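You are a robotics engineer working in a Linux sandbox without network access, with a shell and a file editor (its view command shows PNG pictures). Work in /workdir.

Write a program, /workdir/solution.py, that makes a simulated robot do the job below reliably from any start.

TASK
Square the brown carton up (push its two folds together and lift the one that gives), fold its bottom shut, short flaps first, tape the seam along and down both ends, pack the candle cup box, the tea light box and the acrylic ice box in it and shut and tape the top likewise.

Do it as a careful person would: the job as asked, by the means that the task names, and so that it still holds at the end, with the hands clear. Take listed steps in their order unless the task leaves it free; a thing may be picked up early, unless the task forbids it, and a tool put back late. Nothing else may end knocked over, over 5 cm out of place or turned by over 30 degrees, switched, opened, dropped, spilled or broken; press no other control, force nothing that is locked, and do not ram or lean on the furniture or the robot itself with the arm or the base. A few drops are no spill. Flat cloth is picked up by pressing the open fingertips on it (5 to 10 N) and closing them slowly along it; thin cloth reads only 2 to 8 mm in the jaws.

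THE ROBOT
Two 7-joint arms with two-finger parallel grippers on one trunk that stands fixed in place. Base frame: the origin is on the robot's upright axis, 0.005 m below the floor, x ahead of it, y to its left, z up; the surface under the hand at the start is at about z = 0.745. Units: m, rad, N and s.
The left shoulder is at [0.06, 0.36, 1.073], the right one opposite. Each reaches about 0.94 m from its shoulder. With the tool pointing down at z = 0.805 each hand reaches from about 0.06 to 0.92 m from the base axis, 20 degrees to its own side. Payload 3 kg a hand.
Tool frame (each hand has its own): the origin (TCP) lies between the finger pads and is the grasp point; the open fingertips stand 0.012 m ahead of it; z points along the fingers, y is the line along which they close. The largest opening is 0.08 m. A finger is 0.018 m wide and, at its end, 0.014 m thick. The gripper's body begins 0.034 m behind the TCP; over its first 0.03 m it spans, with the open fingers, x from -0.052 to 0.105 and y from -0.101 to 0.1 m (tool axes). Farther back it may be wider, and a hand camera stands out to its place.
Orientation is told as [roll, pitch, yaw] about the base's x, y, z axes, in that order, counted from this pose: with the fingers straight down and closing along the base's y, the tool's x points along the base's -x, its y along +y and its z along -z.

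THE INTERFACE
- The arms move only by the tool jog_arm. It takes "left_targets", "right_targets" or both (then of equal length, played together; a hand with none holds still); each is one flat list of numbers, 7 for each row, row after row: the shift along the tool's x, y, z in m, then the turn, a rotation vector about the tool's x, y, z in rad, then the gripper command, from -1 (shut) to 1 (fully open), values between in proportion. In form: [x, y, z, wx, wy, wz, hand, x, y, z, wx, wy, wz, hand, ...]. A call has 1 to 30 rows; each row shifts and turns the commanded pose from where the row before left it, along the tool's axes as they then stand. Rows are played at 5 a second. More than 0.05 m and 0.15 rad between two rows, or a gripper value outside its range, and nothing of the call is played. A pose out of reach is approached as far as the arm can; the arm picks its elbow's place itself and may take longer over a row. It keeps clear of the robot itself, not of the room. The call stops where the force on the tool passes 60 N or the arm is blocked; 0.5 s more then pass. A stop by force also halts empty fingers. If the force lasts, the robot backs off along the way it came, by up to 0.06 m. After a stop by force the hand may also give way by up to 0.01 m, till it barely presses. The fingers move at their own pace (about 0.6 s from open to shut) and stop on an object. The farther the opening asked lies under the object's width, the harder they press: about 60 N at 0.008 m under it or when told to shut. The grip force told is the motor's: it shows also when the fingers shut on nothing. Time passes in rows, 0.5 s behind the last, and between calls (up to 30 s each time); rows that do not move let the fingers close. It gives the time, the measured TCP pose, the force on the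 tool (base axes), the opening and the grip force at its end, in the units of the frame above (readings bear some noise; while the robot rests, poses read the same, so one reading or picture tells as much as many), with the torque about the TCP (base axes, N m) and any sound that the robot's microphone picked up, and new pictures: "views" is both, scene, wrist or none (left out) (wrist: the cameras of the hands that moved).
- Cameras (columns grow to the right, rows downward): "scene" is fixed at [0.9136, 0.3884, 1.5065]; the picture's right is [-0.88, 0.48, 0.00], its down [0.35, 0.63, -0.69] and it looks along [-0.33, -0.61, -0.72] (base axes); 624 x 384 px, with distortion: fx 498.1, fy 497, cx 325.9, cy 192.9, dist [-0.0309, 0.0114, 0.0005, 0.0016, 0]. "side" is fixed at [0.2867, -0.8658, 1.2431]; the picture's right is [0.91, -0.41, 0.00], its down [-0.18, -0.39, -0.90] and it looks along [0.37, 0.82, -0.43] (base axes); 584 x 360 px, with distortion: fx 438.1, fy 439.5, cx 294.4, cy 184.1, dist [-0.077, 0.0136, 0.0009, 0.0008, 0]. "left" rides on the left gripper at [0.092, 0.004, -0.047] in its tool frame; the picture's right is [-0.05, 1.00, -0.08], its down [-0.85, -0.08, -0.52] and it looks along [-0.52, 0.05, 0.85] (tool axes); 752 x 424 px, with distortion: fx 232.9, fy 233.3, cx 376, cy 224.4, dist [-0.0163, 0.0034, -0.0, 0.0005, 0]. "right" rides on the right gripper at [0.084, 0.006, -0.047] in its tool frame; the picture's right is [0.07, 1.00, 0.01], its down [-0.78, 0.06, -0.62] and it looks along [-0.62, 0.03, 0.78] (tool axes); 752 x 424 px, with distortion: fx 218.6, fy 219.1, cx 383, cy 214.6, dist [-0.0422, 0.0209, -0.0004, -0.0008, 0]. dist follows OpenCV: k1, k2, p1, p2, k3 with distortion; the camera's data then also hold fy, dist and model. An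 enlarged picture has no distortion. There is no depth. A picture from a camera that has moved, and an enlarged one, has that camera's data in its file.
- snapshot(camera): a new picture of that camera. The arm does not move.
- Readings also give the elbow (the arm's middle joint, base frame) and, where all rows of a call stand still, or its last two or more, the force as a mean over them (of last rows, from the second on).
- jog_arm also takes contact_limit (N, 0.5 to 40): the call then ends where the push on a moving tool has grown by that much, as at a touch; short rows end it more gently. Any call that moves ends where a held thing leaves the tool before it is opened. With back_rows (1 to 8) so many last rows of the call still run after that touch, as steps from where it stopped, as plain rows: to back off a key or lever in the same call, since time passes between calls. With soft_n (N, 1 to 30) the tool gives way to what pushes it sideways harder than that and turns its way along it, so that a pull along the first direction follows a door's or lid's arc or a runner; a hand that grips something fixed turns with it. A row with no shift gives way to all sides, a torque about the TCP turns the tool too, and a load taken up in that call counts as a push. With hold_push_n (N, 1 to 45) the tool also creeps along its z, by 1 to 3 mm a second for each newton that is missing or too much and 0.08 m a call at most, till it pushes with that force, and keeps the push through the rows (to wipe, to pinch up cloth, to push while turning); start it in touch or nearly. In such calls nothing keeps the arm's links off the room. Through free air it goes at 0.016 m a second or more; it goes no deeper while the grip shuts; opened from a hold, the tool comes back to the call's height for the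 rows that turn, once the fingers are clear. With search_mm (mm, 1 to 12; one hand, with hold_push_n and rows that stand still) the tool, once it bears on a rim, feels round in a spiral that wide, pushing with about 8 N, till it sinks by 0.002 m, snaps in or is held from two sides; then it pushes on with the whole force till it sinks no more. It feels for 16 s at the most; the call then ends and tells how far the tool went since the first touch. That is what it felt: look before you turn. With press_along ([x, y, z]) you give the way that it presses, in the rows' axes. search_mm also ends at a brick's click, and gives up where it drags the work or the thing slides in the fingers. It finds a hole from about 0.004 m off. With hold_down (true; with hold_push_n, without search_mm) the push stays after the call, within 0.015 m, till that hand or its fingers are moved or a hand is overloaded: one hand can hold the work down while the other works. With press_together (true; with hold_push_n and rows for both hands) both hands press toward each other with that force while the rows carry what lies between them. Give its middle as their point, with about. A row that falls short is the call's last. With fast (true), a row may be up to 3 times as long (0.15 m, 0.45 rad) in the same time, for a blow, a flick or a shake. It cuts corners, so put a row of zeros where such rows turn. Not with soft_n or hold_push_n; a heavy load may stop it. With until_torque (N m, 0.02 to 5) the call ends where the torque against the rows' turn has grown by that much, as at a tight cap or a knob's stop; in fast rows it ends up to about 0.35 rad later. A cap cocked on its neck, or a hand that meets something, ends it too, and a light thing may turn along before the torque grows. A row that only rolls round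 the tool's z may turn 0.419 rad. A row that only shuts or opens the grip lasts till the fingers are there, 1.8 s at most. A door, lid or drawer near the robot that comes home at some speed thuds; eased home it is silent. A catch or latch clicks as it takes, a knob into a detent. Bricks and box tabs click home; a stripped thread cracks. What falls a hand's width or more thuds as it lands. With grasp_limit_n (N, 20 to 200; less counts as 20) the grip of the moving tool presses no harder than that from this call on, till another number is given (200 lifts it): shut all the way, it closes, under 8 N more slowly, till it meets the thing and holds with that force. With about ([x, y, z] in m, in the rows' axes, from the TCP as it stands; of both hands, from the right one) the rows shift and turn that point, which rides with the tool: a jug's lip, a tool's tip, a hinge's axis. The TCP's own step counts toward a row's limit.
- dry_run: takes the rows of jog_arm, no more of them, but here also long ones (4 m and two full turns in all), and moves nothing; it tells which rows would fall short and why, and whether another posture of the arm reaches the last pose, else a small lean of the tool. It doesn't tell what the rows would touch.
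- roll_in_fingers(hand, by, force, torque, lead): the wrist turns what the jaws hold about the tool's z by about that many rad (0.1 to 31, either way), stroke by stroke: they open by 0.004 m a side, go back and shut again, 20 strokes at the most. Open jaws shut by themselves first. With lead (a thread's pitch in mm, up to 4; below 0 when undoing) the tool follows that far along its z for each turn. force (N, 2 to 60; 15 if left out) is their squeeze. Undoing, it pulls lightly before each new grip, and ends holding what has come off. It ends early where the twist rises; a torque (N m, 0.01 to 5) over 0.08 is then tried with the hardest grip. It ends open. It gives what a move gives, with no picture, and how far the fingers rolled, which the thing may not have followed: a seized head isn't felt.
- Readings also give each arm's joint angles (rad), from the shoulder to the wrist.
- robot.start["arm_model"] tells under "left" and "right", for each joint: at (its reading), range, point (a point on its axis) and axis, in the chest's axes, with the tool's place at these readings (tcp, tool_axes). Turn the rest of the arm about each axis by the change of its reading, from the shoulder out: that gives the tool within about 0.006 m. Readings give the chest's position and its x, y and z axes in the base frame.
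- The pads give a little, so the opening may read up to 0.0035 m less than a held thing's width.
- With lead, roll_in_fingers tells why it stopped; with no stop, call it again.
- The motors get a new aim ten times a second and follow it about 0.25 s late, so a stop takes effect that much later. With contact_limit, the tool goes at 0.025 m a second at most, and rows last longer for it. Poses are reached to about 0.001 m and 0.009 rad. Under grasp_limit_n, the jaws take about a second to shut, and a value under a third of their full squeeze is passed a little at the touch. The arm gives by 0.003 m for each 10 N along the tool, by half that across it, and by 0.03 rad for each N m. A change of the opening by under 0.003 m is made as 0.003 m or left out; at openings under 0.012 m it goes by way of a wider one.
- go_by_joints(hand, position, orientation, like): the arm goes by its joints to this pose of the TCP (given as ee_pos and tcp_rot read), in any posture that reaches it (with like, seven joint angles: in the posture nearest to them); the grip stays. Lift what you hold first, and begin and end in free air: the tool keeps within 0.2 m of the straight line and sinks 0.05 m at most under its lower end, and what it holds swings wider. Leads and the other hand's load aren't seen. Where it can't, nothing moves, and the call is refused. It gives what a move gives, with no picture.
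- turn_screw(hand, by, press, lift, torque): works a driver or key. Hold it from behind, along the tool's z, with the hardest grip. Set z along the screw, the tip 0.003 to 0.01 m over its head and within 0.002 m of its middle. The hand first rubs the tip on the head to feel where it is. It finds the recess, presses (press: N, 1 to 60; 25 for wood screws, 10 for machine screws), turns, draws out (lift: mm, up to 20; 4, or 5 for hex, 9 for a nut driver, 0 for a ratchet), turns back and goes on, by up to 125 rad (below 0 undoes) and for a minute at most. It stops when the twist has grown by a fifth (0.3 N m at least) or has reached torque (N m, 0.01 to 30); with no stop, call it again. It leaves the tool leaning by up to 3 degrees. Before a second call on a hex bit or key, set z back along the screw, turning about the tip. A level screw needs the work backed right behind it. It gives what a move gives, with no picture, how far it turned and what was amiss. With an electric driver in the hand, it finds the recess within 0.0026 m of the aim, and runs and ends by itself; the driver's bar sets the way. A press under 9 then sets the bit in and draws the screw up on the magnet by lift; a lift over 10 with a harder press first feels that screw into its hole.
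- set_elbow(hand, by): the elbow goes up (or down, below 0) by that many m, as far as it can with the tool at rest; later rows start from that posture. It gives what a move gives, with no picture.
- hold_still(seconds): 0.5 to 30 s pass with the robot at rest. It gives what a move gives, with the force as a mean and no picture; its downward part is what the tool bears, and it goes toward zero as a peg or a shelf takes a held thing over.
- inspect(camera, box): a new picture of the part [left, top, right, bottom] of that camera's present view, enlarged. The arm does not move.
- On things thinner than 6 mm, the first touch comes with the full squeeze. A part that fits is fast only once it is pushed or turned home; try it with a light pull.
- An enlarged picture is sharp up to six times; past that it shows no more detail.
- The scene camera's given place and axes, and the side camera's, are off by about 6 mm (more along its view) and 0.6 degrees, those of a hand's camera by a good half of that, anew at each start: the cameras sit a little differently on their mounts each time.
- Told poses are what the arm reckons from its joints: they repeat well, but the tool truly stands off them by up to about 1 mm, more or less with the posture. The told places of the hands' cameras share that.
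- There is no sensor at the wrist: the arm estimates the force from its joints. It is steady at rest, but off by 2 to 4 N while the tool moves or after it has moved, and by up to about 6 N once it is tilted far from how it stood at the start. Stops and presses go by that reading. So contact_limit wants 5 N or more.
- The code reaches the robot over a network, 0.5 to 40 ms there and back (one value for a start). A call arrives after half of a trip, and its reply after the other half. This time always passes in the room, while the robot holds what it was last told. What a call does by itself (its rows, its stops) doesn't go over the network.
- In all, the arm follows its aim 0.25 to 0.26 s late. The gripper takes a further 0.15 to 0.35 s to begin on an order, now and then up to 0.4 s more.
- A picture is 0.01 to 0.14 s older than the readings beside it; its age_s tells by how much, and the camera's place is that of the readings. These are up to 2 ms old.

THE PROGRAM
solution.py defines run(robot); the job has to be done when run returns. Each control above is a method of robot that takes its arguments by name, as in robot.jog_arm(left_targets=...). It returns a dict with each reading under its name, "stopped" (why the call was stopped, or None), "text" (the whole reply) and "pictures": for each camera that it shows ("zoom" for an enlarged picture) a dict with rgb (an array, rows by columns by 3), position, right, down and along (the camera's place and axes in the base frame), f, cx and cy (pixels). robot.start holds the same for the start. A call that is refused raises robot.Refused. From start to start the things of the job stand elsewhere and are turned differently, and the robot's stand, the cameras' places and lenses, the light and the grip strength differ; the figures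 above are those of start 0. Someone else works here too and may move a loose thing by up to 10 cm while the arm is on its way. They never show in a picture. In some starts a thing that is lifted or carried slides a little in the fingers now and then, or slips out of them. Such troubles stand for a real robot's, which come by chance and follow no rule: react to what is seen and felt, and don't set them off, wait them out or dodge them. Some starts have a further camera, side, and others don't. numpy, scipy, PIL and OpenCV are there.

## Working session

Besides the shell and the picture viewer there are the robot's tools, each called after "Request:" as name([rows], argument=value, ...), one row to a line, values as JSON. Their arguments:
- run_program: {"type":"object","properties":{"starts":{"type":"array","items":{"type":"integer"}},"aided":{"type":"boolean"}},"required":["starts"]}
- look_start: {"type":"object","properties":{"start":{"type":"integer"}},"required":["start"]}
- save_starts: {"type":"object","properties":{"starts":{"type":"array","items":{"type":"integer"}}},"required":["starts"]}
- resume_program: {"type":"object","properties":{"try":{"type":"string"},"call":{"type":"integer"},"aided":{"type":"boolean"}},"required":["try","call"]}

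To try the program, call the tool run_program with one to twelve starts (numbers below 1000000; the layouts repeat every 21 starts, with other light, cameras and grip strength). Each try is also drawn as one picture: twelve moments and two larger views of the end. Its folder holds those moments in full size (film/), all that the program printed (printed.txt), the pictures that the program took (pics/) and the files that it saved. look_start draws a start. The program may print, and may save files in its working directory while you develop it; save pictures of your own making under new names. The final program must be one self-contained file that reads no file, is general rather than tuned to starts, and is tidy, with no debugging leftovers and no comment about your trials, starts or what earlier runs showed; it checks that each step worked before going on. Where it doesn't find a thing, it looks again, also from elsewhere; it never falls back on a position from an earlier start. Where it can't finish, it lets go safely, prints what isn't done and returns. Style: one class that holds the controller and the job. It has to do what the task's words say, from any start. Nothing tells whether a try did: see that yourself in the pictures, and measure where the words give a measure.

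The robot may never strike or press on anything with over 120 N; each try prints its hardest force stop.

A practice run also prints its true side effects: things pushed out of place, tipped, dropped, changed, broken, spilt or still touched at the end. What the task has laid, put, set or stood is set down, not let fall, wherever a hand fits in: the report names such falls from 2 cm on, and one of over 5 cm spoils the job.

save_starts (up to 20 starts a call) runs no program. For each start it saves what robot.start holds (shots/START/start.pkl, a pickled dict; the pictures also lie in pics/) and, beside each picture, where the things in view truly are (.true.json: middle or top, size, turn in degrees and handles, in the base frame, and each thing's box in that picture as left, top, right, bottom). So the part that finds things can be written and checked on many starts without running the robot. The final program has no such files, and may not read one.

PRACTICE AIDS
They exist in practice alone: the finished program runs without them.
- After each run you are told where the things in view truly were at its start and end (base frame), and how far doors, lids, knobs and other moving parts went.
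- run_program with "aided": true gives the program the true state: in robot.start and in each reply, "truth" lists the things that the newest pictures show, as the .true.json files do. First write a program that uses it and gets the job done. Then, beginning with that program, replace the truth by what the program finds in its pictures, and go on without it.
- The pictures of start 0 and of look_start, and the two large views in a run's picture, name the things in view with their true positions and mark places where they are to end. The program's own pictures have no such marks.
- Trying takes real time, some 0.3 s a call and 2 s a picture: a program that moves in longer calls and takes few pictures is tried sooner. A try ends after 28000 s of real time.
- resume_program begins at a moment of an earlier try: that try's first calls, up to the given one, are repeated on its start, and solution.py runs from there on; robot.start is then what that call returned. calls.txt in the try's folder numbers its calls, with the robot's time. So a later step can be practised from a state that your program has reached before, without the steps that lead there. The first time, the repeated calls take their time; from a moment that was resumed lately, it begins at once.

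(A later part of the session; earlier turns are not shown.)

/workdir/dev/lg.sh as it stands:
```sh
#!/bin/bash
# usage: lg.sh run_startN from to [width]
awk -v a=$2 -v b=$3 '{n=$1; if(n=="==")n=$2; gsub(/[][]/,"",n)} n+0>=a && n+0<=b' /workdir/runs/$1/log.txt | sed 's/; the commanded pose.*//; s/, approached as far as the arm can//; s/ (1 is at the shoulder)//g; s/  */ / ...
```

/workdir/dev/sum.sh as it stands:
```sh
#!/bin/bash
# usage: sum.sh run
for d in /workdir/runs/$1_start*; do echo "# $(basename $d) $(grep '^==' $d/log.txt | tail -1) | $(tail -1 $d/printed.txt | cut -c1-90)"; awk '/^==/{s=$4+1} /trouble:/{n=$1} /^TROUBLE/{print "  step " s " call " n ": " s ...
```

Request:
run_program(starts=[1,2,3,5,7,9,10,14,18], aided=true)

```text
start 1: the program ran to its end; ended at 1413 s after 613 calls; force stops 0; side effects: none; picture: runs/074_start1/film.png
truly, at the start (base frame, m): brown carton middle [0.579, -0.194, 0.749], turned -60.0 degrees; candle cup box middle [0.466, -0.067, 0.769], turned 30.0 degrees; brown carton inside top [0.54, -0.216, 0.819], turned -60.0 degrees; tea light box middle [0.59, 0.057, 0.767], turned 138.0 degrees; acrylic ice box middle [0.683, -0.035, 0.768], turned 132.0 degrees; brown carton back bottom flap middle [0.574, -0.353, 0.758], turned to 0.0 degrees (shut 90.0, open 0.0); brown carton right bottom flap middle [0.591, -0.375, 0.752], turned to -0.0 degrees (shut 90.0, open 0.0); brown carton front bottom flap middle [0.505, -0.237, 0.749], turned to 0.0 degrees (shut 90.0, open 0.0); brown carton back wall middle [0.647, -0.31, 0.758], turned to 178.0 degrees (shut 90.0, open 0.0); brown carton right wall middle [0.661, -0.334, 0.752], turned to 2.0 degrees (shut 90.0, open 0.0); brown carton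 left bottom flap middle [0.495, -0.211, 0.756], turned to 0.0 degrees (shut 90.0, open 0.0); brown carton left wall middle [0.565, -0.17, 0.756], turned to 2.0 degrees (shut 90.0, open 0.0); brown carton left top flap middle [0.635, -0.129, 0.756], turned to 0.0 degrees (shut 90.0, open 0.0); brown carton back top flap middle [0.72, -0.267, 0.758], turned to 0.0 degrees (shut 90.0, open 0.0); brown carton right top flap middle [0.731, -0.293, 0.752], turned to -0.0 degrees (shut 90.0, open 0.0); brown carton front top flap middle [0.652, -0.151, 0.749], turned to 0.0 degrees (shut 90.0, open 0.0)
truly, at the end (base frame, m): brown carton middle [0.597, -0.097, 0.8], turned -178.0 degrees
truly, parts that move: brown carton back bottom flap turns from 90 (shut) to 0 (open) degrees: 0 at the start, -27.6 to 90.3 on the way, 89.9 at the end; brown carton right bottom flap turns from 90 (shut) to 0 (open) degrees: -0 at the start, -26.2 to 113.7 on the way, 89.6 at the end; brown carton front bottom flap turns from 90 (shut) to 0 (open) degrees: 0 at the start, -0.7 to 90.1 on the way, 90 at the end; brown carton back wall turns from 90 (shut) to 0 (open) degrees: 178 at the start, 45 to 178 on the way, 90.1 at the end; brown carton right wall turns from 90 (shut) to 0 (open) degrees: 2 at the start, 2 to 135 on the way, 89.9 at the end; brown carton left bottom flap turns from 90 (shut) to 0 (open) degrees: 0 at the start, -23.3 to 116.3 on the way, 89.6 at the end; brown carton left wall turns from 90 (shut) to 0 (open) degrees: 2 at the start, 2 to 135 on the way, 89.9 at the end; brown carton left top flap turns from 90 (shut) to 0 (open) degrees: 0 at the start, -54 to 89.9 on the way, 89.7 at the end
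The carton is packed, shut and taped.

start 2: the program ran to its end; ended at 1394 s after 617 calls; force stops 0; side effects: none; picture: runs/074_start2/film.png
truly, at the start (base frame, m): brown carton middle [0.657, -0.168, 0.742], turned -73.0 degrees; candle cup box middle [0.78, -0.039, 0.761], turned 122.0 degrees; brown carton inside top [0.614, -0.181, 0.811], turned -73.0 degrees; tea light box middle [0.46, -0.009, 0.759], turned 114.0 degrees; acrylic ice box middle [0.708, 0.13, 0.76], turned 111.0 degrees; brown carton back bottom flap middle [0.614, -0.322, 0.75], turned to 0.0 degrees (shut 90.0, open 0.0); brown carton front bottom flap middle [0.575, -0.193, 0.742], turned to 0.0 degrees (shut 90.0, open 0.0); brown carton right bottom flap middle [0.626, -0.347, 0.744], turned to -0.0 degrees (shut 90.0, open 0.0); brown carton left bottom flap middle [0.571, -0.165, 0.748], turned to 0.0 degrees (shut 90.0, open 0.0); brown carton back wall middle [0.696, -0.298, 0.75], turned to 178.0 degrees (shut 90.0, open 0.0); brown carton right wall middle [0.704, -0.324, 0.744], turned to 2.0 degrees (shut 90.0, open 0.0); brown carton left wall middle [0.649, -0.142, 0.748], turned to 2.0 degrees (shut 90.0, open 0.0); brown carton back top flap middle [0.777, -0.273, 0.75], turned to 0.0 degrees (shut 90.0, open 0.0); brown carton right top flap middle [0.781, -0.301, 0.744], turned to -0.0 degrees (shut 90.0, open 0.0); brown carton left top flap middle [0.727, -0.119, 0.748], turned to 0.0 degrees (shut 90.0, open 0.0); brown carton front top flap middle [0.738, -0.144, 0.742], turned to 0.0 degrees (shut 90.0, open 0.0)
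truly, at the end (base frame, m): brown carton middle [0.613, -0.082, 0.792], turned -178.0 degrees
truly, parts that move: brown carton back bottom flap turns from 90 (shut) to 0 (open) degrees: 0 at the start, -27.7 to 90.2 on the way, 90 at the end; brown carton front bottom flap turns from 90 (shut) to 0 (open) degrees: 0 at the start, -0.5 to 90.3 on the way, 90 at the end; brown carton right bottom flap turns from 90 (shut) to 0 (open) degrees: -0 at the start, -23.6 to 114.9 on the way, 89.7 at the end; brown carton left bottom flap turns from 90 (shut) to 0 (open) degrees: 0 at the start, -24.1 to 117.5 on the way, 89.6 at the end; brown carton back wall turns from 90 (shut) to 0 (open) degrees: 178 at the start, 45 to 178 on the way, 90 at the end; brown carton right wall turns from 90 (shut) to 0 (open) degrees: 2 at the start, 2 to 135 on the way, 90 at the end; brown carton left wall turns from 90 (shut) to 0 (open) degrees: 2 at the start, 2 to 135 on the way, 90 at the end; brown carton back top flap turns from 90 (shut) to 0 (open) degrees: 0 at the start, -54.2 to 90.1 on the way, 90 at the end
The carton is packed, shut and taped.

start 3: the program ran to its end; ended at 594 s after 244 calls; force stops 0; side effects: none; picture: runs/074_start3/film.png
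truly, at the start (base frame, m): brown carton middle [0.666, -0.001, 0.737], turned -74.0 degrees; candle cup box middle [0.448, 0.035, 0.756], turned -32.0 degrees; brown carton inside top [0.623, -0.014, 0.806], turned -74.0 degrees; tea light box middle [0.461, 0.11, 0.754], turned -38.0 degrees; acrylic ice box middle [0.575, 0.15, 0.755], turned -140.0 degrees; brown carton back bottom flap middle [0.622, -0.155, 0.746], turned to 0.0 degrees (shut 90.0, open 0.0); brown carton right bottom flap middle [0.634, -0.18, 0.739], turned to -0.0 degrees (shut 90.0, open 0.0); brown carton back wall middle [0.704, -0.131, 0.746], turned to 178.0 degrees (shut 90.0, open 0.0); brown carton right wall middle [0.712, -0.157, 0.739], turned to 2.0 degrees (shut 90.0, open 0.0); brown carton front bottom flap middle [0.584, -0.025, 0.737], turned to 0.0 degrees (shut 90.0, open 0.0); brown carton back top flap middle [0.785, -0.106, 0.746], turned to 0.0 degrees (shut 90.0, open 0.0); brown carton right top flap middle [0.79, -0.134, 0.739], turned to -0.0 degrees (shut 90.0, open 0.0); brown carton left bottom flap middle [0.58, 0.002, 0.743], turned to 0.0 degrees (shut 90.0, open 0.0); brown carton left wall middle [0.658, 0.025, 0.743], turned to 2.0 degrees (shut 90.0, open 0.0); red tape gun middle [0.831, -0.341, 0.764], turned 7.0 degrees; brown carton front top flap middle [0.747, 0.023, 0.737], turned to 0.0 degrees (shut 90.0, open 0.0)
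truly, at the end (base frame, m): brown carton middle [0.567, -0.119, 0.854], turned -179.0 degrees; candle cup box middle [0.351, 0.05, 0.756], turned -32.0 degrees; brown carton inside top [0.568, -0.188, 0.899], turned -179.0 degrees; tea light box middle [0.804, -0.49, 0.754], turned 22.0 degrees; acrylic ice box middle [0.633, 0.314, 0.755], turned -169.0 degrees; door lever middle [0.745, 0.785, 1.016], turned to -0.0 degrees (shut 0.0, open 40.0); brown carton back bottom flap middle [0.562, -0.231, 0.927], turned to 50.8 degrees (shut 90.0, open 0.0); brown carton back wall middle [0.562, -0.258, 0.854], turned to 92.8 degrees (shut 90.0, open 0.0); brown carton right bottom flap middle [0.502, -0.19, 0.902], turned to 88.6 degrees (shut 90.0, open 0.0)
truly, parts that move: brown carton back bottom flap turns from 90 (shut) to 0 (open) degrees: 0 at the start, -13.4 to 90 on the way, 50.8 at the end; brown carton right bottom flap turns from 90 (shut) to 0 (open) degrees: -0 at the start, -22.8 to 113 on the way, 88.6 at the end; brown carton back wall turns from 90 (shut) to 0 (open) degrees: 178 at the start, 45.7 to 178 on the way, 92.8 at the end; brown carton right wall turns from 90 (shut) to 0 (open) degrees: 2 at the start, 2 to 134.3 on the way, 87.2 at the end; brown carton front bottom flap turns from 90 (shut) to 0 (open) degrees: 0 at the start, -0.2 to 2.4 on the way, 1.4 at the end; brown carton back top flap turns from 90 (shut) to 0 (open) degrees: 0 at the start, -0.7 to 1.4 on the way, 1.4 at the end; brown carton right top flap turns from 90 (shut) to 0 (open) degrees: -0 at the start, -0 to 1.2 on the way, 1.1 at the end; brown carton left bottom flap turns from 90 (shut) to 0 (open) degrees: 0 at the start, -25.9 to 115.9 on the way, 84.5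 at the end
Stopped (a flap stands up again). Not done: folding the bottom shut, and all that follows it.

start 5: the program ran to its end; ended at 1365 s after 618 calls; force stops 0; side effects: none; picture: runs/074_start5/film.png
truly, at the start (base frame, m): brown carton middle [0.639, -0.043, 0.751], turned -63.0 degrees; candle cup box middle [0.43, 0.059, 0.77], turned -71.0 degrees; brown carton inside top [0.599, -0.064, 0.82], turned -63.0 degrees; tea light box middle [0.501, 0.238, 0.768], turned 143.0 degrees; acrylic ice box middle [0.615, 0.154, 0.769], turned 2.0 degrees; brown carton back bottom flap middle [0.625, -0.202, 0.76], turned to 0.0 degrees (shut 90.0, open 0.0); brown carton right bottom flap middle [0.641, -0.225, 0.754], turned to -0.0 degrees (shut 90.0, open 0.0); brown carton back wall middle [0.701, -0.163, 0.76], turned to 178.0 degrees (shut 90.0, open 0.0); brown carton right wall middle [0.714, -0.188, 0.754], turned to 2.0 degrees (shut 90.0, open 0.0); brown carton front bottom flap middle [0.563, -0.082, 0.751], turned to 0.0 degrees (shut 90.0, open 0.0); brown carton left bottom flap middle [0.554, -0.056, 0.758], turned to 0.0 degrees (shut 90.0, open 0.0); brown carton left wall middle [0.626, -0.019, 0.758], turned to 2.0 degrees (shut 90.0, open 0.0); brown carton back top flap middle [0.776, -0.124, 0.76], turned to 0.0 degrees (shut 90.0, open 0.0); brown carton right top flap middle [0.786, -0.15, 0.754], turned to -0.0 degrees (shut 90.0, open 0.0); brown carton front top flap middle [0.714, -0.004, 0.751], turned to 0.0 degrees (shut 90.0, open 0.0); brown carton left top flap middle [0.698, 0.019, 0.758], turned to 0.0 degrees (shut 90.0, open 0.0)
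truly, at the end (base frame, m): brown carton middle [0.593, -0.084, 0.802], turned 180.0 degrees; door lever middle [0.686, 0.846, 1.03], turned to -0.0 degrees (shut 0.0, open 40.0)
truly, parts that move: brown carton back bottom flap turns from 90 (shut) to 0 (open) degrees: 0 at the start, -23.6 to 90.4 on the way, 90 at the end; brown carton right bottom flap turns from 90 (shut) to 0 (open) degrees: -0 at the start, -24.6 to 112.1 on the way, 89.7 at the end; brown carton back wall turns from 90 (shut) to 0 (open) degrees: 178 at the start, 45 to 178 on the way, 90.4 at the end; brown carton right wall turns from 90 (shut) to 0 (open) degrees: 2 at the start, 2 to 135 on the way, 89.6 at the end; brown carton front bottom flap turns from 90 (shut) to 0 (open) degrees: 0 at the start, -0.5 to 90.2 on the way, 90 at the end; brown carton left bottom flap turns from 90 (shut) to 0 (open) degrees: 0 at the start, -24.7 to 117.2 on the way, 89.6 at the end; brown carton left wall turns from 90 (shut) to 0 (open) degrees: 2 at the start, 2 to 135 on the way, 89.6 at the end; brown carton back top flap turns from 90 (shut) to 0 (open) degrees: 0 at the start, -53.9 to 90.3 on the way, 89.8 at the end
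The carton is packed, shut and taped.

start 7: the program ran to its end; ended at 618 s after 254 calls; force stops 0; side effects: none; picture: runs/074_start7/film.png
truly, at the start (base frame, m): brown carton middle [0.714, -0.282, 0.748], turned -66.0 degrees; candle cup box middle [0.505, -0.096, 0.767], turned 165.0 degrees; brown carton inside top [0.673, -0.299, 0.817], turned -66.0 degrees; tea light box middle [0.653, -0.095, 0.765], turned -59.0 degrees; acrylic ice box middle [0.788, -0.052, 0.766], turned 101.0 degrees; brown carton front bottom flap middle [0.636, -0.316, 0.748], turned to 0.0 degrees (shut 90.0, open 0.0); brown carton left bottom flap middle [0.628, -0.289, 0.754], turned to 0.0 degrees (shut 90.0, open 0.0); brown carton back bottom flap middle [0.689, -0.439, 0.757], turned to 0.0 degrees (shut 90.0, open 0.0); brown carton right bottom flap middle [0.704, -0.463, 0.751], turned to -0.0 degrees (shut 90.0, open 0.0); brown carton left wall middle [0.703, -0.256, 0.754], turned to 2.0 degrees (shut 90.0, open 0.0); brown carton back wall middle [0.767, -0.405, 0.757], turned to 178.0 degrees (shut 90.0, open 0.0); brown carton right wall middle [0.778, -0.431, 0.751], turned to 2.0 degrees (shut 90.0, open 0.0); brown carton left top flap middle [0.777, -0.224, 0.754], turned to 0.0 degrees (shut 90.0, open 0.0); brown carton front top flap middle [0.792, -0.248, 0.748], turned to 0.0 degrees (shut 90.0, open 0.0); brown carton back top flap middle [0.845, -0.371, 0.757], turned to 0.0 degrees (shut 90.0, open 0.0); brown carton right top flap middle [0.853, -0.398, 0.751], turned to -0.0 degrees (shut 90.0, open 0.0)
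truly, at the end (base frame, m): brown carton middle [0.578, -0.134, 0.865], turned 178.0 degrees; candle cup box middle [0.848, 0.113, 0.767], turned -165.0 degrees; brown carton inside top [0.575, -0.203, 0.91], turned 178.0 degrees; tea light box middle [0.893, -0.169, 0.765], turned 1.0 degrees; acrylic ice box middle [0.788, -0.052, 0.766], turned 101.0 degrees; brown carton front bottom flap middle [0.578, -0.134, 0.95], turned to 0.9 degrees (shut 90.0, open 0.0); brown carton back bottom flap middle [0.567, -0.245, 0.938], turned to 50.6 degrees (shut 90.0, open 0.0); brown carton right bottom flap middle [0.51, -0.202, 0.913], turned to 88.6 degrees (shut 90.0, open 0.0); brown carton back wall middle [0.567, -0.272, 0.865], turned to 92.8 degrees (shut 90.0, open 0.0); brown carton left bottom flap middle [0.635, -0.203, 0.915], turned to 84.5 degrees (shut 90.0, open 0.0); brown carton right wall middle [0.475, -0.2, 0.865], turned to 87.2 degrees (shut 90.0, open 0.0); brown carton left wall middle [0.669, -0.206, 0.865], turned to 87.2 degrees (shut 90.0, open 0.0); brown carton front top flap middle [0.578, -0.134, 0.78], turned to 0.2 degrees (shut 90.0, open 0.0); brown carton back top flap middle [0.567, -0.271, 0.78], turned to 0.8 degrees (shut 90.0, open 0.0); brown carton right top flap middle [0.476, -0.2, 0.784], turned to 1.1 degrees (shut 90.0, open 0.0); brown carton left top flap middle [0.67, -0.206, 0.784], turned to -1.2 degrees (shut 90.0, open 0.0)
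truly, parts that move: brown carton front bottom flap turns from 90 (shut) to 0 (open) degrees: 0 at the start, -0.2 to 2.5 on the way, 0.9 at the end; brown carton left bottom flap turns from 90 (shut) to 0 (open) degrees: 0 at the start, -24.4 to 114.3 on the way, 84.5 at the end; brown carton back bottom flap turns from 90 (shut) to 0 (open) degrees: 0 at the start, -26.8 to 90 on the way, 50.6 at the end; brown carton right bottom flap turns from 90 (shut) to 0 (open) degrees: -0 at the start, -23.8 to 114.9 on the way, 88.6 at the end; brown carton left wall turns from 90 (shut) to 0 (open) degrees: 2 at the start, 2 to 134.2 on the way, 87.2 at the end; brown carton back wall turns from 90 (shut) to 0 (open) degrees: 178 at the start, 45.8 to 178 on the way, 92.8 at the end; brown carton right wall turns from 90 (shut) to 0 (open) degrees: 2 at the start, 2 to 134.2 on the way, 87.2 at the end; brown carton left top flap turns from 90 (shut) to 0 (open) degrees: 0 at the start, -1.8 to 0 on the way, -1.2 at the end
Stopped (the carton is not to be seen). Not done: taping the bottom, and all that follows it.

start 9: the program ran to its end; ended at 670 s after 284 calls; force stops 0; side effects: carton back bottom is still touched; picture: runs/074_start9/film.png
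truly, at the start (base frame, m): brown carton middle [0.708, -0.217, 0.737], turned -78.0 degrees; candle cup box middle [0.46, -0.111, 0.756], turned 132.0 degrees; brown carton inside top [0.665, -0.226, 0.806], turned -78.0 degrees; tea light box middle [0.517, -0.03, 0.754], turned -67.0 degrees; acrylic ice box middle [0.641, 0.012, 0.755], turned -65.0 degrees; brown carton front bottom flap middle [0.625, -0.234, 0.737], turned to 0.0 degrees (shut 90.0, open 0.0); brown carton back bottom flap middle [0.652, -0.366, 0.745], turned to 0.0 degrees (shut 90.0, open 0.0); brown carton left bottom flap middle [0.623, -0.206, 0.743], turned to 0.0 degrees (shut 90.0, open 0.0); brown carton right bottom flap middle [0.661, -0.392, 0.739], turned to -0.0 degrees (shut 90.0, open 0.0); leaflet middle [0.935, 0.012, 0.868], turned -41.0 degrees; brown carton left wall middle [0.703, -0.19, 0.743], turned to 2.0 degrees (shut 90.0, open 0.0); brown carton back wall middle [0.735, -0.349, 0.745], turned to 178.0 degrees (shut 90.0, open 0.0); brown carton right wall middle [0.741, -0.376, 0.739], turned to 2.0 degrees (shut 90.0, open 0.0); brown carton left top flap middle [0.782, -0.173, 0.743], turned to 0.0 degrees (shut 90.0, open 0.0)
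truly, at the end (base frame, m): brown carton middle [0.279, -0.166, 0.798], turned 155.0 degrees; candle cup box middle [0.76, -0.666, 0.756], turned 132.0 degrees; brown carton inside top [0.252, -0.243, 0.786], turned 155.0 degrees; tea light box middle [0.68, 0.149, 0.754], turned 23.0 degrees; acrylic ice box middle [0.779, -0.169, 0.755], turned -5.0 degrees; red tape gun middle [0.782, -0.378, 0.764], turned 86.0 degrees; brown carton left top flap middle [0.408, -0.222, 0.765], turned to 0.3 degrees (shut 90.0, open 0.0); brown carton left wall middle [0.354, -0.258, 0.814], turned to 90.1 degrees (shut 90.0, open 0.0); brown carton left bottom flap middle [0.296, -0.267, 0.823], turned to 87.0 degrees (shut 90.0, open 0.0); brown carton front top flap middle [0.335, -0.128, 0.747], turned to -0.3 degrees (shut 90.0, open 0.0); brown carton front bottom flap middle [0.232, -0.221, 0.827], turned to 49.6 degrees (shut 90.0, open 0.0); leaflet middle [0.935, 0.012, 0.868], turned -41.0 degrees
truly, parts that move: brown carton front bottom flap turns from 90 (shut) to 0 (open) degrees: 0 at the start, -0.3 to 90.3 on the way, 49.6 at the end; brown carton back bottom flap turns from 90 (shut) to 0 (open) degrees: 0 at the start, -21.2 to 90.4 on the way, 53 at the end; brown carton left bottom flap turns from 90 (shut) to 0 (open) degrees: 0 at the start, -24.8 to 118.3 on the way, 87 at the end; brown carton right bottom flap turns from 90 (shut) to 0 (open) degrees: -0 at the start, -23.5 to 115.8 on the way, 86.7 at the end; brown carton left wall turns from 90 (shut) to 0 (open) degrees: 2 at the start, 2 to 135 on the way, 90.1 at the end; brown carton back wall turns from 90 (shut) to 0 (open) degrees: 178 at the start, 45 to 178 on the way, 89.9 at the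 end; brown carton right wall turns from 90 (shut) to 0 (open) degrees: 2 at the start, 2 to 135 on the way, 90.1 at the end; brown carton left top flap turns from 90 (shut) to 0 (open) degrees: 0 at the start, -2 to 0.3 on the way, 0.3 at the end
Stopped (a pose was out of reach). Not done: taping the bottom, and all that follows it.

start 10: the program ran to its end; ended at 976 s after 413 calls; force stops 0; side effects: none; picture: runs/074_start10/film.png
truly, at the start (base frame, m): brown carton middle [0.656, 0.088, 0.733], turned 64.0 degrees; candle cup box middle [0.524, 0.375, 0.752], turned -117.0 degrees; brown carton inside top [0.696, 0.068, 0.802], turned 64.0 degrees; tea light box middle [0.417, 0.244, 0.75], turned -151.0 degrees; acrylic ice box middle [0.386, 0.137, 0.751], turned -33.0 degrees; brown carton back top flap middle [0.639, 0.247, 0.742], turned to 0.0 degrees (shut 90.0, open 0.0); brown carton back wall middle [0.716, 0.209, 0.742], turned to 178.0 degrees (shut 90.0, open 0.0); brown carton left wall middle [0.644, 0.063, 0.739], turned to 2.0 degrees (shut 90.0, open 0.0); brown carton left top flap middle [0.571, 0.099, 0.739], turned to 0.0 degrees (shut 90.0, open 0.0); brown carton left bottom flap middle [0.717, 0.027, 0.739], turned to 0.0 degrees (shut 90.0, open 0.0); brown carton front top flap middle [0.58, 0.125, 0.733], turned to 0.0 degrees (shut 90.0, open 0.0); brown carton front bottom flap middle [0.733, 0.05, 0.733], turned to 0.0 degrees (shut 90.0, open 0.0); brown carton right bottom flap middle [0.801, 0.198, 0.735], turned to -0.0 degrees (shut 90.0, open 0.0); leaflet middle [0.924, 0.389, 0.864], turned -19.0 degrees; brown carton back bottom flap middle [0.792, 0.172, 0.742], turned to 0.0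 degrees (shut 90.0, open 0.0)
truly, at the end (base frame, m): brown carton middle [0.627, 0.341, 0.784], turned 57.0 degrees; candle cup box middle [0.7, 0.344, 0.759], turned -33.0 degrees; brown carton inside top [0.685, 0.303, 0.739], turned 57.0 degrees; tea light box middle [0.658, 0.274, 0.757], turned 147.0 degrees; acrylic ice box middle [0.512, 0.186, 0.751], turned 0.0 degrees; brown carton right top flap middle [0.753, 0.409, 0.852], turned to -50.7 degrees (shut 90.0, open 0.0); brown carton left top flap middle [0.62, 0.2, 0.852], turned to -51.3 degrees (shut 90.0, open 0.0); brown carton front top flap middle [0.604, 0.356, 0.855], turned to -52.2 degrees (shut 90.0, open 0.0); brown carton right wall middle [0.739, 0.386, 0.784], turned to 88.2 degrees (shut 90.0, open 0.0); brown carton left wall middle [0.634, 0.223, 0.784], turned to 88.2 degrees (shut 90.0, open 0.0); brown carton back top flap middle [0.768, 0.255, 0.856], turned to -50.1 degrees (shut 90.0, open 0.0); brown carton right bottom flap middle [0.721, 0.357, 0.737], turned to 89.8 degrees (shut 90.0, open 0.0); brown carton back wall middle [0.746, 0.269, 0.784], turned to 91.8 degrees (shut 90.0, open 0.0); brown carton front bottom flap middle [0.656, 0.322, 0.733], turned to 90.1 degrees (shut 90.0, open 0.0); brown carton left bottom flap middle [0.652, 0.253, 0.737], turned to 89.8 degrees (shut 90.0, open 0.0); leaflet middle [0.942, 0.405, 0.864], turned -25.0 degrees
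truly, parts that move: brown carton back top flap turns from 90 (shut) to 0 (open) degrees: 0 at the start, -53.7 to 1.6 on the way, -50.1 at the end; brown carton back wall turns from 90 (shut) to 0 (open) degrees: 178 at the start, 45.8 to 178 on the way, 91.8 at the end; brown carton left wall turns from 90 (shut) to 0 (open) degrees: 2 at the start, 2 to 134.2 on the way, 88.2 at the end; brown carton left top flap turns from 90 (shut) to 0 (open) degrees: 0 at the start, -63.9 to 0 on the way, -51.3 at the end; brown carton left bottom flap turns from 90 (shut) to 0 (open) degrees: 0 at the start, -23.2 to 114.3 on the way, 89.8 at the end; brown carton front top flap turns from 90 (shut) to 0 (open) degrees: 0 at the start, -95.2 to 2.7 on the way, -52.2 at the end; brown carton front bottom flap turns from 90 (shut) to 0 (open) degrees: 0 at the start, -2.2 to 90.4 on the way, 90.1 at the end; brown carton right bottom flap turns from 90 (shut) to 0 (open) degrees: -0 at the start, -26.2 to 118 on the way, 89.8 at the end
Stopped (a pose was out of reach). Not done: folding the top shut, and all that follows it.

start 14: the program ran to its end; ended at 1205 s after 517 calls; force stops 0; side effects: none; picture: runs/074_start14/film.png
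truly, at the start (base frame, m): brown carton middle [0.459, -0.099, 0.744], turned -120.0 degrees; candle cup box middle [0.45, 0.085, 0.764], turned 69.0 degrees; brown carton inside top [0.42, -0.077, 0.814], turned -120.0 degrees; tea light box middle [0.356, 0.135, 0.762], turned -171.0 degrees; acrylic ice box middle [0.643, 0.102, 0.763], turned -143.0 degrees; brown carton back top flap middle [0.464, -0.259, 0.753], turned to 0.0 degrees (shut 90.0, open 0.0); brown carton right top flap middle [0.446, -0.281, 0.747], turned to -0.0 degrees (shut 90.0, open 0.0); brown carton front top flap middle [0.532, -0.142, 0.744], turned to 0.0 degrees (shut 90.0, open 0.0); brown carton left top flap middle [0.543, -0.117, 0.751], turned to 0.0 degrees (shut 90.0, open 0.0); red tape gun middle [0.474, -0.435, 0.772], turned 13.0 degrees; brown carton back wall middle [0.39, -0.216, 0.753], turned to 178.0 degrees (shut 90.0, open 0.0); leaflet middle [0.835, -0.234, 0.875], turned -74.0 degrees; brown carton right wall middle [0.376, -0.24, 0.747], turned to 2.0 degrees (shut 90.0, open 0.0); brown carton left wall middle [0.473, -0.076, 0.751], turned to 2.0 degrees (shut 90.0, open 0.0); brown carton back bottom flap middle [0.317, -0.173, 0.753], turned to 0.0 degrees (shut 90.0, open 0.0); brown carton right bottom flap middle [0.306, -0.198, 0.747], turned to -0.0 degrees (shut 90.0, open 0.0)
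truly, at the end (base frame, m): brown carton middle [0.495, -0.007, 0.795], turned -170.0 degrees; brown carton inside top [0.483, 0.062, 0.75], turned -170.0 degrees; red tape gun middle [0.476, -0.433, 0.772], turned 12.0 degrees
truly, parts that move: brown carton back top flap turns from 90 (shut) to 0 (open) degrees: 0 at the start, -54.3 to 90.3 on the way, 90 at the end; brown carton right top flap turns from 90 (shut) to 0 (open) degrees: -0 at the start, -54.9 to 93.7 on the way, 89.7 at the end; brown carton front top flap turns from 90 (shut) to 0 (open) degrees: 0 at the start, -57.1 to 90.3 on the way, 90 at the end; brown carton left top flap turns from 90 (shut) to 0 (open) degrees: 0 at the start, -53.7 to 93.4 on the way, 89.7 at the end; brown carton back wall turns from 90 (shut) to 0 (open) degrees: 178 at the start, 45.5 to 178 on the way, 90.6 at the end; brown carton right wall turns from 90 (shut) to 0 (open) degrees: 2 at the start, 2 to 134.5 on the way, 89.4 at the end; brown carton left wall turns from 90 (shut) to 0 (open) degrees: 2 at the start, 2 to 134.5 on the way, 89.4 at the end; brown carton back bottom flap turns from 90 (shut) to 0 (open) degrees: 0 at the start, -27.9 to 90.4 on the way, 90 at the end
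The carton is packed, shut and taped.

start 18: the program ran to its end; ended at 1263 s after 549 calls; force stops 0; side effects: none; picture: runs/074_start18/film.png
truly, at the start (base frame, m): brown carton middle [0.468, -0.132, 0.737], turned -101.0 degrees; candle cup box middle [0.475, 0.135, 0.756], turned -91.0 degrees; brown carton inside top [0.424, -0.123, 0.806], turned -101.0 degrees; tea light box middle [0.348, 0.121, 0.754], turned 72.0 degrees; acrylic ice box middle [0.615, 0.145, 0.755], turned 53.0 degrees; leaflet middle [0.818, -0.153, 0.868], turned -88.0 degrees; brown carton back top flap middle [0.526, -0.28, 0.745], turned to 0.0 degrees (shut 90.0, open 0.0); brown carton front top flap middle [0.552, -0.148, 0.737], turned to 0.0 degrees (shut 90.0, open 0.0); brown carton left top flap middle [0.553, -0.12, 0.743], turned to 0.0 degrees (shut 90.0, open 0.0); brown carton back wall middle [0.442, -0.264, 0.745], turned to 178.0 degrees (shut 90.0, open 0.0); brown carton right wall middle [0.437, -0.291, 0.739], turned to 2.0 degrees (shut 90.0, open 0.0); brown carton left wall middle [0.473, -0.105, 0.743], turned to 2.0 degrees (shut 90.0, open 0.0); red tape gun middle [0.46, -0.459, 0.764], turned 28.0 degrees; brown carton left bottom flap middle [0.394, -0.089, 0.743], turned to 0.0 degrees (shut 90.0, open 0.0); brown carton back bottom flap middle [0.359, -0.248, 0.745], turned to 0.0 degrees (shut 90.0, open 0.0); brown carton right bottom flap middle [0.357, -0.276, 0.739], turned to -0.0 degrees (shut 90.0, open 0.0)
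truly, at the end (base frame, m): brown carton middle [0.475, 0.006, 0.787], turned -170.0 degrees; red tape gun middle [0.462, -0.459, 0.764], turned 28.0 degrees
truly, parts that move: brown carton back top flap turns from 90 (shut) to 0 (open) degrees: 0 at the start, -54.2 to 90.3 on the way, 90.3 at the end; brown carton front top flap turns from 90 (shut) to 0 (open) degrees: 0 at the start, -53.9 to 90.3 on the way, 90.3 at the end; brown carton left top flap turns from 90 (shut) to 0 (open) degrees: 0 at the start, -55.6 to 92.8 on the way, 90 at the end; brown carton back wall turns from 90 (shut) to 0 (open) degrees: 178 at the start, 45 to 178 on the way, 90.8 at the end; brown carton right wall turns from 90 (shut) to 0 (open) degrees: 2 at the start, 2 to 135 on the way, 89.2 at the end; brown carton left wall turns from 90 (shut) to 0 (open) degrees: 2 at the start, 2 to 135 on the way, 89.2 at the end; brown carton left bottom flap turns from 90 (shut) to 0 (open) degrees: 0 at the start, -24.2 to 121.3 on the way, 89.7 at the end; brown carton back bottom flap turns from 90 (shut) to 0 (open) degrees: 0 at the start, -28.4 to 90.3 on the way, 90 at the end
The carton is packed, shut and taped.
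```

```bash
cd /workdir && dev/sum.sh 074 | cut -c1-250
```

```text
# 074_start1 == 613 step 26 home t=1413 | The carton is packed, shut and taped.
  step 10 call 203: fold_flaps a flap stands up again
  step 18 call 376: follow < travel < set_down < pack_box < pack stopped in row 4 (right hand): the held thing left the tool; the commanded pose is now the measured one
  step 19 call 413: take < clear_away < pack_box < pack the fingers met something beside the acrylic ice box
  step 24 call 538: follow < move < shift < take < tape stopped in row 4 (right hand): the held thing left the tool; the commanded pose is now the measured one
# 074_start10 == 408 step 19 pack t=965 | Stopped (a pose was out of reach). Not done: folding the top shut, and all that follows it
  step 20 call 411: follow < travel < approach < fold_flaps a pose was out of reach
# 074_start14 == 517 step 26 home t=1204 | The carton is packed, shut and taped.
  step 2 call 59: take < clear_away < make_room < make_room_to_open the fingers met something beside the acrylic ice box
# 074_start18 == 549 step 26 home t=1263 | The carton is packed, shut and taped.
  step 24 call 457: follow < travel < home < tape stopped in row 9 (right hand): the held thing left the tool; the commanded pose is now the measured one
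# 074_start2 == 617 step 26 home t=1394 | The carton is packed, shut and taped.
# 074_start3 == 190 step 9 swivel t=468 | Stopped (a flap stands up again). Not done: folding the bottom shut, and all that follows 
  step 10 call 203: fold_flaps a flap stands up again
  step 10 call 222: fold_flaps a flap stands up again
  step 10 call 240: fold_flaps a flap stands up again
# 074_start5 == 618 step 26 home t=1365 | The carton is packed, shut and taped.
  step 3 call 95: lay_out the carton does not slide
  step 3 call 144: lay_out the carton does not slide
# 074_start7 == 203 step 11 make_room_to_tape t=523 | Stopped (the carton is not to be seen). Not done: taping the bottom, and all that follows 
  step 10 call 174: fold_flaps a flap stands up again
  step 12 call 236: feel < tape_far_end < tape the roller does not meet the carton
# 074_start9 == 205 step 11 make_room_to_tape t=518 | Stopped (a pose was out of reach). Not done: taping the bottom, and all that follows it.
  step 12 call 258: feel < tape_near_end < tape the roller does not meet the carton
  step 12 call 280: follow < travel < hold_down < tape a pose was out of reach
```

```bash
cd /workdir && dev/lg.sh 074_start3 188 205 190; echo; dev/lg.sh 074_start7 160 176 190; dev/lg.sh 074_start7 186 194 190; echo;  dev/lg.sh 074_start1 189 204 190; grep -n "def seen_fold" -A16 src/a_image.py
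```

```text
190 found: carton off [ 1. -1. 1.] yaw 0.3 ang 89.4 support 0.47
190 carton: off [ 1. -1. 1.] yaw 0.3 ang 89.4 folds [85. 49. 85. 0.] || th 89.2 bb=50 lb=86 rb=87 mid [ 0.561 -0.017 0.854] yaw -179.8
== 190 step 9 swivel t=468
192 approach: carton off [ 1. -1. 1.] yaw 0.3 ang 89.4 | there off [ 1. -1. 1.] yaw -0.1 ang 88.8 | gain -0.00 support 0.41
196 pushed: L[0.2 1.2 0.8] R[ 0.6 -0.5 4.3] | th 88.2 bb=64 lb=90 rb=90 mid [ 0.563 -0.073 0.854] yaw -179.6
201 found: carton off [1. 1. 1.] yaw 0.4 ang 88.0 support 0.40
201 carton: off [0. 0. 1.] yaw 0.4 ang 88.3 folds [85. 49. 85. 2.] || th 88.2 bb=51 lb=85 rb=88 mid [ 0.562 -0.074 0.854] yaw -179.7
203 trouble: L[ 0.5 -1.7 -0.6] R[0.8 0.7 2.4] | th 88.2 bb=51 lb=85 rb=88 mid [ 0.562 -0.074 0.854] yaw -179.7

161 found: carton off [-1. 0. 1.] yaw 0.5 ang 89.0 support 0.46
161 carton: off [-1. 0. 1.] yaw 0.5 ang 88.9 folds [85. 50. 85. -2.] || th 88.6 bb=50 lb=86 rb=88 mid [ 0.623 -0.129 0.865] yaw -179.8
== 161 step 9 swivel t=417
163 approach: carton off [-1. 0. 1.] yaw 0.5 ang 88.9 | there off [-0. 2. 1.] yaw -0.5 ang 87.8 | gain 0.00 support 0.43
167 pushed: L[0. 0.1 1.9] R[ 0.2 -1.3 5.8] | th 87.1 bb=60 lb=89 rb=89 mid [ 0.624 -0.185 0.865] yaw -179.3
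172 found: carton off [0. 0. 1.] yaw -0.2 ang 86.9 support 0.43
172 carton: off [-0. 0. 1.] yaw -0.2 ang 87.1 folds [85. 50. 85. 1.] || th 87.2 bb=51 lb=84 rb=89 mid [ 0.624 -0.185 0.865] yaw -179.0
174 trouble: L[ 0.7 -1.7 -0.2] R[ 2.2 0.3 -0.8] | th 87.2 bb=51 lb=84 rb=89 mid [ 0.624 -0.185 0.865] yaw -179.0
190 found: carton off [-1. 0. 1.] yaw 1.1 ang 87.4 support 0.43
190 carton: off [-1. 0. 1.] yaw 1.1 ang 87.4 folds [85. 51. 85. 45.] || th 87.2 bb=51 lb=84 rb=89 mid [ 0.625 -0.243 0.865] yaw -179.2
== 190 step 10 fold_flaps t=491
193 found: tape gun off [-0. -0. 1.] yaw -0.4 support 0.88

190 found: carton off [ 0. -1. 0.] yaw 0.5 ang 90.5 support 0.47
190 carton: off [ 0. -1. 0.] yaw 0.5 ang 90.5 folds [85. 50. 85. -0.] || th 90.7 bb=50 lb=87 rb=86 mid [ 0.592 -0.031 0.867] yaw -179.8
== 190 step 9 swivel t=484
192 approach: carton off [ 0. -1. 0.] yaw 0.5 ang 90.5 | there off [1. 0. 0.] yaw 0.0 ang 91.0 | gain 0.00 support 0.37
196 pushed: L[-0.7 12.2 24.8] R[ 1.7 -3. 4. ] | th 89.2 bb=66 fb=6 lb=99 rb=99 bt=15 mid [ 0.594 -0.073 0.873] yaw -179.4
201 found: carton off [ 0. -0. 0.] yaw 0.8 ang 89.8 support 0.43
201 carton: off [ 0. -1. 0.] yaw 0.5 ang 89.8 folds [85. 49. 85. 5.] || th 89.9 bb=48 fb=6 lb=86 rb=86 bt=4 mid [ 0.592 -0.033 0.866] yaw -179.4
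203 trouble: L[ 0.6 -0.8 0.2] R[-1.1 0.9 0.1] | th 89.9 bb=48 fb=6 lb=86 rb=86 bt=4 mid [ 0.592 -0.033 0.866] yaw -179.4
231:def seen_fold(views, carton, index):
232-    """The fold at which the tip and the sides of an upper flap show. Where none shows, it is the one expected."""
233-    found = [(0.53, carton.folds[index])]
234-    for fold in range(-60, 76, 2):
235-        blocks = shape(changed(carton, folds=np.where(np.arange(4) == index, fold, carton.folds)))[0]
236-        lines = edges_of(blocks[[3 * index + 1]])
237-        found.append((np.sqrt(line_support(views, lines[6::3], blocks) * line_support(views, lines[1::3], blocks)), fold))
238-    return max(found)[1]
239-
240-
241-def adjust(knobs, amounts):
242-    for (owner, name, step), amount in zip(knobs, amounts):
243-        setattr(owner, name, getattr(owner, name) + step * amount)
244-
245-
246-def best_amounts(profiles, slopes, span, blurs):
247-    """The knob amounts that bring the most points onto edges; `slopes` tells the pixels that each moves them."""
```

```bash
cd /workdir && dev/lg.sh 074_start7 204 254 150 | grep -v "^ \["; echo; dev/lg.sh 074_start9 206 284 150 | grep -v "^ \["
```

```text
210 holding: L[ 1.1 -1.1 5.5] R[-1.1 -1.3 -1.7] | th 87.1 bb=56 lb=85 rb=90 mid [ 0.604 -0.211 0.865] yaw 169.7
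214 held: 0.2733 L[ 0.8 -2.2 4.6] R[-0.7 0.2 -0.3] | th 87.1 bb=57 lb=86 rb=92 mid [ 0.604 -0.211 0.865] yaw 170.0
216 found: tape gun off [-1. -0. 1.] yaw -0.9 support 0.88
218 approach: tape gun off [-1. -0. 1.] yaw -0.9 | there off [-1. -1. 1.] yaw -0.7 | gain 0.00 support 0.66
225 load: tape gun off [ 2. -1. -2.] yaw 0.0 pitch -3.8 shift [-3.2 -0. 2.3] support 0.37 gap 0.0221 56 N
228 roll: [ 0.118 0.007 10. ] [0.1188 0.0068] R[ 0.5 1.1 -3.2] L[ 1.5 -0.5 3.2]
229 roll: [ 0.1033 0.007 10. ] [0.1069 0.0073] R[ 3. 1.1 -2. ] L[-0.1 -0.2 3. ]
230 roll: [ 0.0981 0.007 10. ] [0.1005 0.0065] R[ 2. 2.6 -2.3] L[ 0.4 -0.5 2.3]
231 roll: [ 0.0929 0.007 10. ] [0.0954 0.0066] R[ 1.8 3.2 -2.5] L[0.4 0. 2.4]
232 roll: [ 0.0877 0.007 10. ] [0.0895 0.0066] R[ 2.1 2.5 -2.8] L[0.6 0. 2.4]
233 roll: [ 0.0825 0.007 10. ] [0.0842 0.0066] R[ 1.3 2.7 -3.2] L[ 0.6 -0.3 2.1]
234 roll: [ 0.0773 0.007 10. ] [0.0788 0.0068] R[ 1.2 2. -2.6] L[ 0.9 -0.3 1.9]
236 trouble: L[ 0.9 -0.3 1.9] R[ 1.2 2. -2.6] | th 87.1 bb=58 lb=86 rb=92 mid [ 0.575 -0.204 0.865] yaw 178.2
242 load: tape gun off [2. 1. 7.] yaw -0.5 pitch 1.0 shift [ 0.6 0. -1.9] support 0.35 gap 0.0221 56 N
246 lowered: [-0.0001 0.0004 -0. ] L[ 1. -0.6 1.1] R[ 0.5 -2.8 0.5] | th 87.2 bb=51 lb=84 mid [ 0.572 -0.203 0.865] yaw 178.1
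252 found: carton off [-2. -0. 1.] yaw 1.1 ang 87.1 support 0.34
254 found: carton off [ 260. -117. 1.] yaw -69.1 ang 88.0 support 0.27

212 holding: L[ 0.4 -1.1 6.7] R[ 0.2 0.4 -0.2] | th 89.8 bb=54 fb=54 lb=87 rb=88 ft=2 mid [ 0.529 -0.128 0.854] yaw 175.3
216 held: 0.0982 L[ 0.3 -0.8 5.7] R[-0.4 -0.1 0.5] | th 89.8 bb=55 fb=55 lb=87 rb=89 ft=2 mid [ 0.529 -0.127 0.854] yaw 175.3
218 found: tape gun at [ 0.797 -0.424 0.764] 86.9 support 0.89
220 approach: tape gun off [ 1. -0. -0.] yaw -0.1 | there off [ 1. 0. -0.] yaw 0.2 | gain 0.00 support 0.68
227 load: tape gun off [-3. -1. -5.] yaw -0.1 pitch 0.0 shift [2.8 0. 4.9] support 0.54 gap 0.0221 34 N
230 roll: [ 0.118 0.007 10. ] [0.1172 0.0074] R[-2.5 -1.2 -3.4] L[-0.3 -0.4 4.1]
231 roll: [ 0.1033 0.007 10. ] [0.1033 0.0077] R[-1.6 -2.3 -3.4] L[-0.3 -0.2 4.2]
232 roll: [ 0.0981 0.007 10. ] [0.0977 0.007 ] R[-1.9 -2. -3.3] L[-0.4 -0.2 4.2]
233 roll: [ 0.0929 0.007 10. ] [0.0953 0.0069] R[ 0.3 -1.5 -3. ] L[-1.4 0.1 4.3]
234 roll: [ 0.0877 0.007 10. ] [0.0927 0.0055] R[ 3.2 -1.7 -3. ] L[-3.7 0.6 4.4]
235 roll: [ 0.0875 0.048 10. ] [0.0894 0.047 ] R[ 0.4 -0.8 -3.4] L[-3.1 0.5 3.9]
236 roll: [ 0.0747 0.069 10. ] [0.0771 0.0681] R[ 1.4 -0.6 -4.1] L[-3.1 0.7 3.8]
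237 roll: [ 0.0727 0.0624 10. ] [0.0735 0.0619] R[-0.9 -0.6 -3.5] L[-2.5 0.9 3.2]
238 roll: [ 0.0727 0.0611 10. ] [0.0735 0.0619] R[-0.6 -0.6 -1.1] L[-3.1 1.4 3.5]
239 roll: [ 0.0727 0.0597 10. ] [0.0735 0.0619] R[ 0.5 -0.7 1.6] L[-2.9 1.2 3.5]
240 roll: [-0.005 0.0602 10. ] [0.012 0.0683] R[10.1 1. 20.8] L[-5. -3.6 3.2]
244 roll: [ -0.085 0.059 -45. ] [-0.0856 0.0579] R[-1.3 -1.9 -2.6] L[-0.9 0. 0.4]
249 holding: L[-1.3 -0.1 0.9] R[-1. -1.6 -2.5] | th 92.2 bb=53 fb=50 lb=88 rb=88 mid [ 0.354 -0.14 0.852] yaw 174.2
250 roll: [ -0.117 0.041 -65. ] [-0.1179 0.0415] R[-1.8 -1.1 -3.5] L[-1.1 -0.2 0. ]
251 roll: [ -0.1061 0.041 -65. ] [-0.1064 0.0411] R[-2.8 -1.1 -3.7] L[-1.2 -0.1 0.1]
252 roll: [ -0.1036 0.041 -65. ] [-0.1045 0.0415] R[-2.6 -1. -3.2] L[-1.2 -0.2 0. ]
253 roll: [ -0.1012 0.041 -65. ] [-0.1025 0.0415] R[-2.3 -1. -3. ] L[-1.3 -0.2 0.1]
254 roll: [ -0.0988 0.041 -65. ] [-0.0998 0.0418] R[-2.2 -1.2 -2.6] L[-1.1 -0.1 0. ]
255 roll: [ -0.0963 0.041 -65. ] [-0.0971 0.041 ] R[-2. -0.7 -2.4] L[-1.1 0. -0.1]
256 roll: [ -0.0939 0.041 -65. ] [-0.0952 0.0413] R[-1.9 -0.9 -2.2] L[-1.1 -0.1 0. ]
258 trouble: L[-1.1 -0.1 0. ] R[-1.9 -0.9 -2.2] | th 90.1 bb=53 fb=50 lb=87 rb=87 mid [ 0.276 -0.195 0.77 ] yaw 165.5
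264 load: tape gun off [-1. -8. -5.] yaw -0.4 pitch -0.1 shift [2.1 0. 0.5] support 0.36 gap 0.0221 34 N
268 lowered: [-0.0002 0.0005 -0.0014] L[-0.9 0.3 1.3] R[ 0.8 0.2 -3.1] | 
274 found: carton off [235. 4. 91.] yaw -38.7 ang 98.3 support 0.22
276 found: carton off [ 532. -153. 92.] yaw -41.3 ang 85.3 support 0.35
276 carton: off [ 533. -156. 92.] yaw -41.3 ang 85.8 folds [90. 90. 90. 90.] || th 90.1 bb=53 fb=50 lb=87 rb=87 mid [ 0.279 -0.216 0.762] yaw 158.7
280 trouble: L[-1.7 0. -0.3] R[ 0.7 -0.1 -1. ] | th 90.1 lb=87 mid [ 0.28 -0.218 0.761] yaw 157.3
```

```bash
cd /workdir && dev/lg.sh 074_start9 160 212 170 | cut -c1-170| tail -16; ls runs/074_start9/pics | awk -F_ '$1>=205 && $1<=216'; ls runs/074_start7/pics | awk -F_ '$1>=205 && $1<=216'; cat mont.py
```

```text
172 found: carton off [ 1. 0. -0.] yaw -0.3 ang 89.8 support 0.52
172 carton: off [ 1. 0. -0.] yaw -0.3 ang 89.7 folds [85. 53. 85. 50.] || th 89.5 bb=52 fb=52 lb=87 rb=87 mid [ 0.562 -0.16 0.854] yaw -170.8
== 172 step 10 fold_flaps t=441
175 found: acrylic ice box off [ 2. -1. -0.] yaw 0.1 support 0.88
178 approach: acrylic ice box off [ 2. -1. -0.] yaw 0.1 | there off [ 0. -0. -0.] yaw -0.3 | gain 0.00 support 0.88
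185 load: acrylic ice box off [-1. -0. -1.] yaw 0.6 pitch 0.7 shift [-2.2 -0. 1.2] support 0.72 gap 0.0497 20 N
 [187] ['the right forearm leant on something, up to 5 N']
189 lowered: [ 0.0001 -0.0001 -0.0007] L[-0.4 0.2 0.6] R[0.3 1.4 1. ] | th 89.7 bb=57 fb=61 lb=88 rb=87 mid [ 0.559 -0.16 0.854] yaw -170.3
 [190] ['the right forearm leant on something, up to 5 N']
195 found: tape gun off [ 1. -1. -0.] yaw -0.3 support 0.86
197 approach: tape gun off [ 1. -1. -0.] yaw -0.3 | there off [ 1. -1. -0.] yaw 0.4 | gain 0.00 support 0.77
 [199] ['stopped in row 5 (right hand']
202 slid: L[-0.1 0.7 0.6] R[ 1.7 -1.8 11. ] | th 89.7 bb=52 fb=52 lb=87 rb=87 mid [ 0.529 -0.125 0.854] yaw 174.0
205 found: tape gun off [ 1. -0. -0.] yaw -0.1 support 0.90
== 205 step 11 make_room_to_tape t=518
212 holding: L[ 0.4 -1.1 6.7] R[ 0.2 0.4 -0.2] | th 89.8 bb=54 fb=54 lb=87 rb=88 ft=2 mid [ 0.529 -0.128 0.854] yaw 175.3
207_right.json
207_right.png
215_right.json
215_right.png
206_left.json
206_left.png
206_right.json
206_right.png
208_left.json
208_left.png
208_right.json
208_right.png
212_scene.json
212_scene.png
213_side.json
213_side.png
import sys,cv2,numpy as np,os
# usage: mont.py cols width files...
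cols=int(sys.argv[1]); W=int(sys.argv[2]); fs=sys.argv[3:]
ims=[cv2.imread(f) for f in fs]
ims=[cv2.resize(i,(W,int(i.shape[0]*W/i.shape[1])),interpolation=cv2.INTER_AREA if i.shape[1]>W else cv2.INTER_CUBIC) for i in ims]
for i,f in zip(ims,fs): cv2.putText(i,os.path.basename(f)[:-4],(4,14),0,0.5,(0,0,255),1,cv2.LINE_AA)
rows=[]
for k in range(0,len(ims),cols):
    r=ims[k:k+cols]; H=max(i.shape[0] for i in r)
    r=[np.pad(i,((0,H-i.shape[0]),(0,0),(0,0))) for i in r]
    r=np.hstack(r); rows.append(np.pad(r,((0,0),(0,W*cols-r.shape[1]),(0,0))))
cv2.imwrite('/workdir/tmp/a.png',np.vstack(rows))
```

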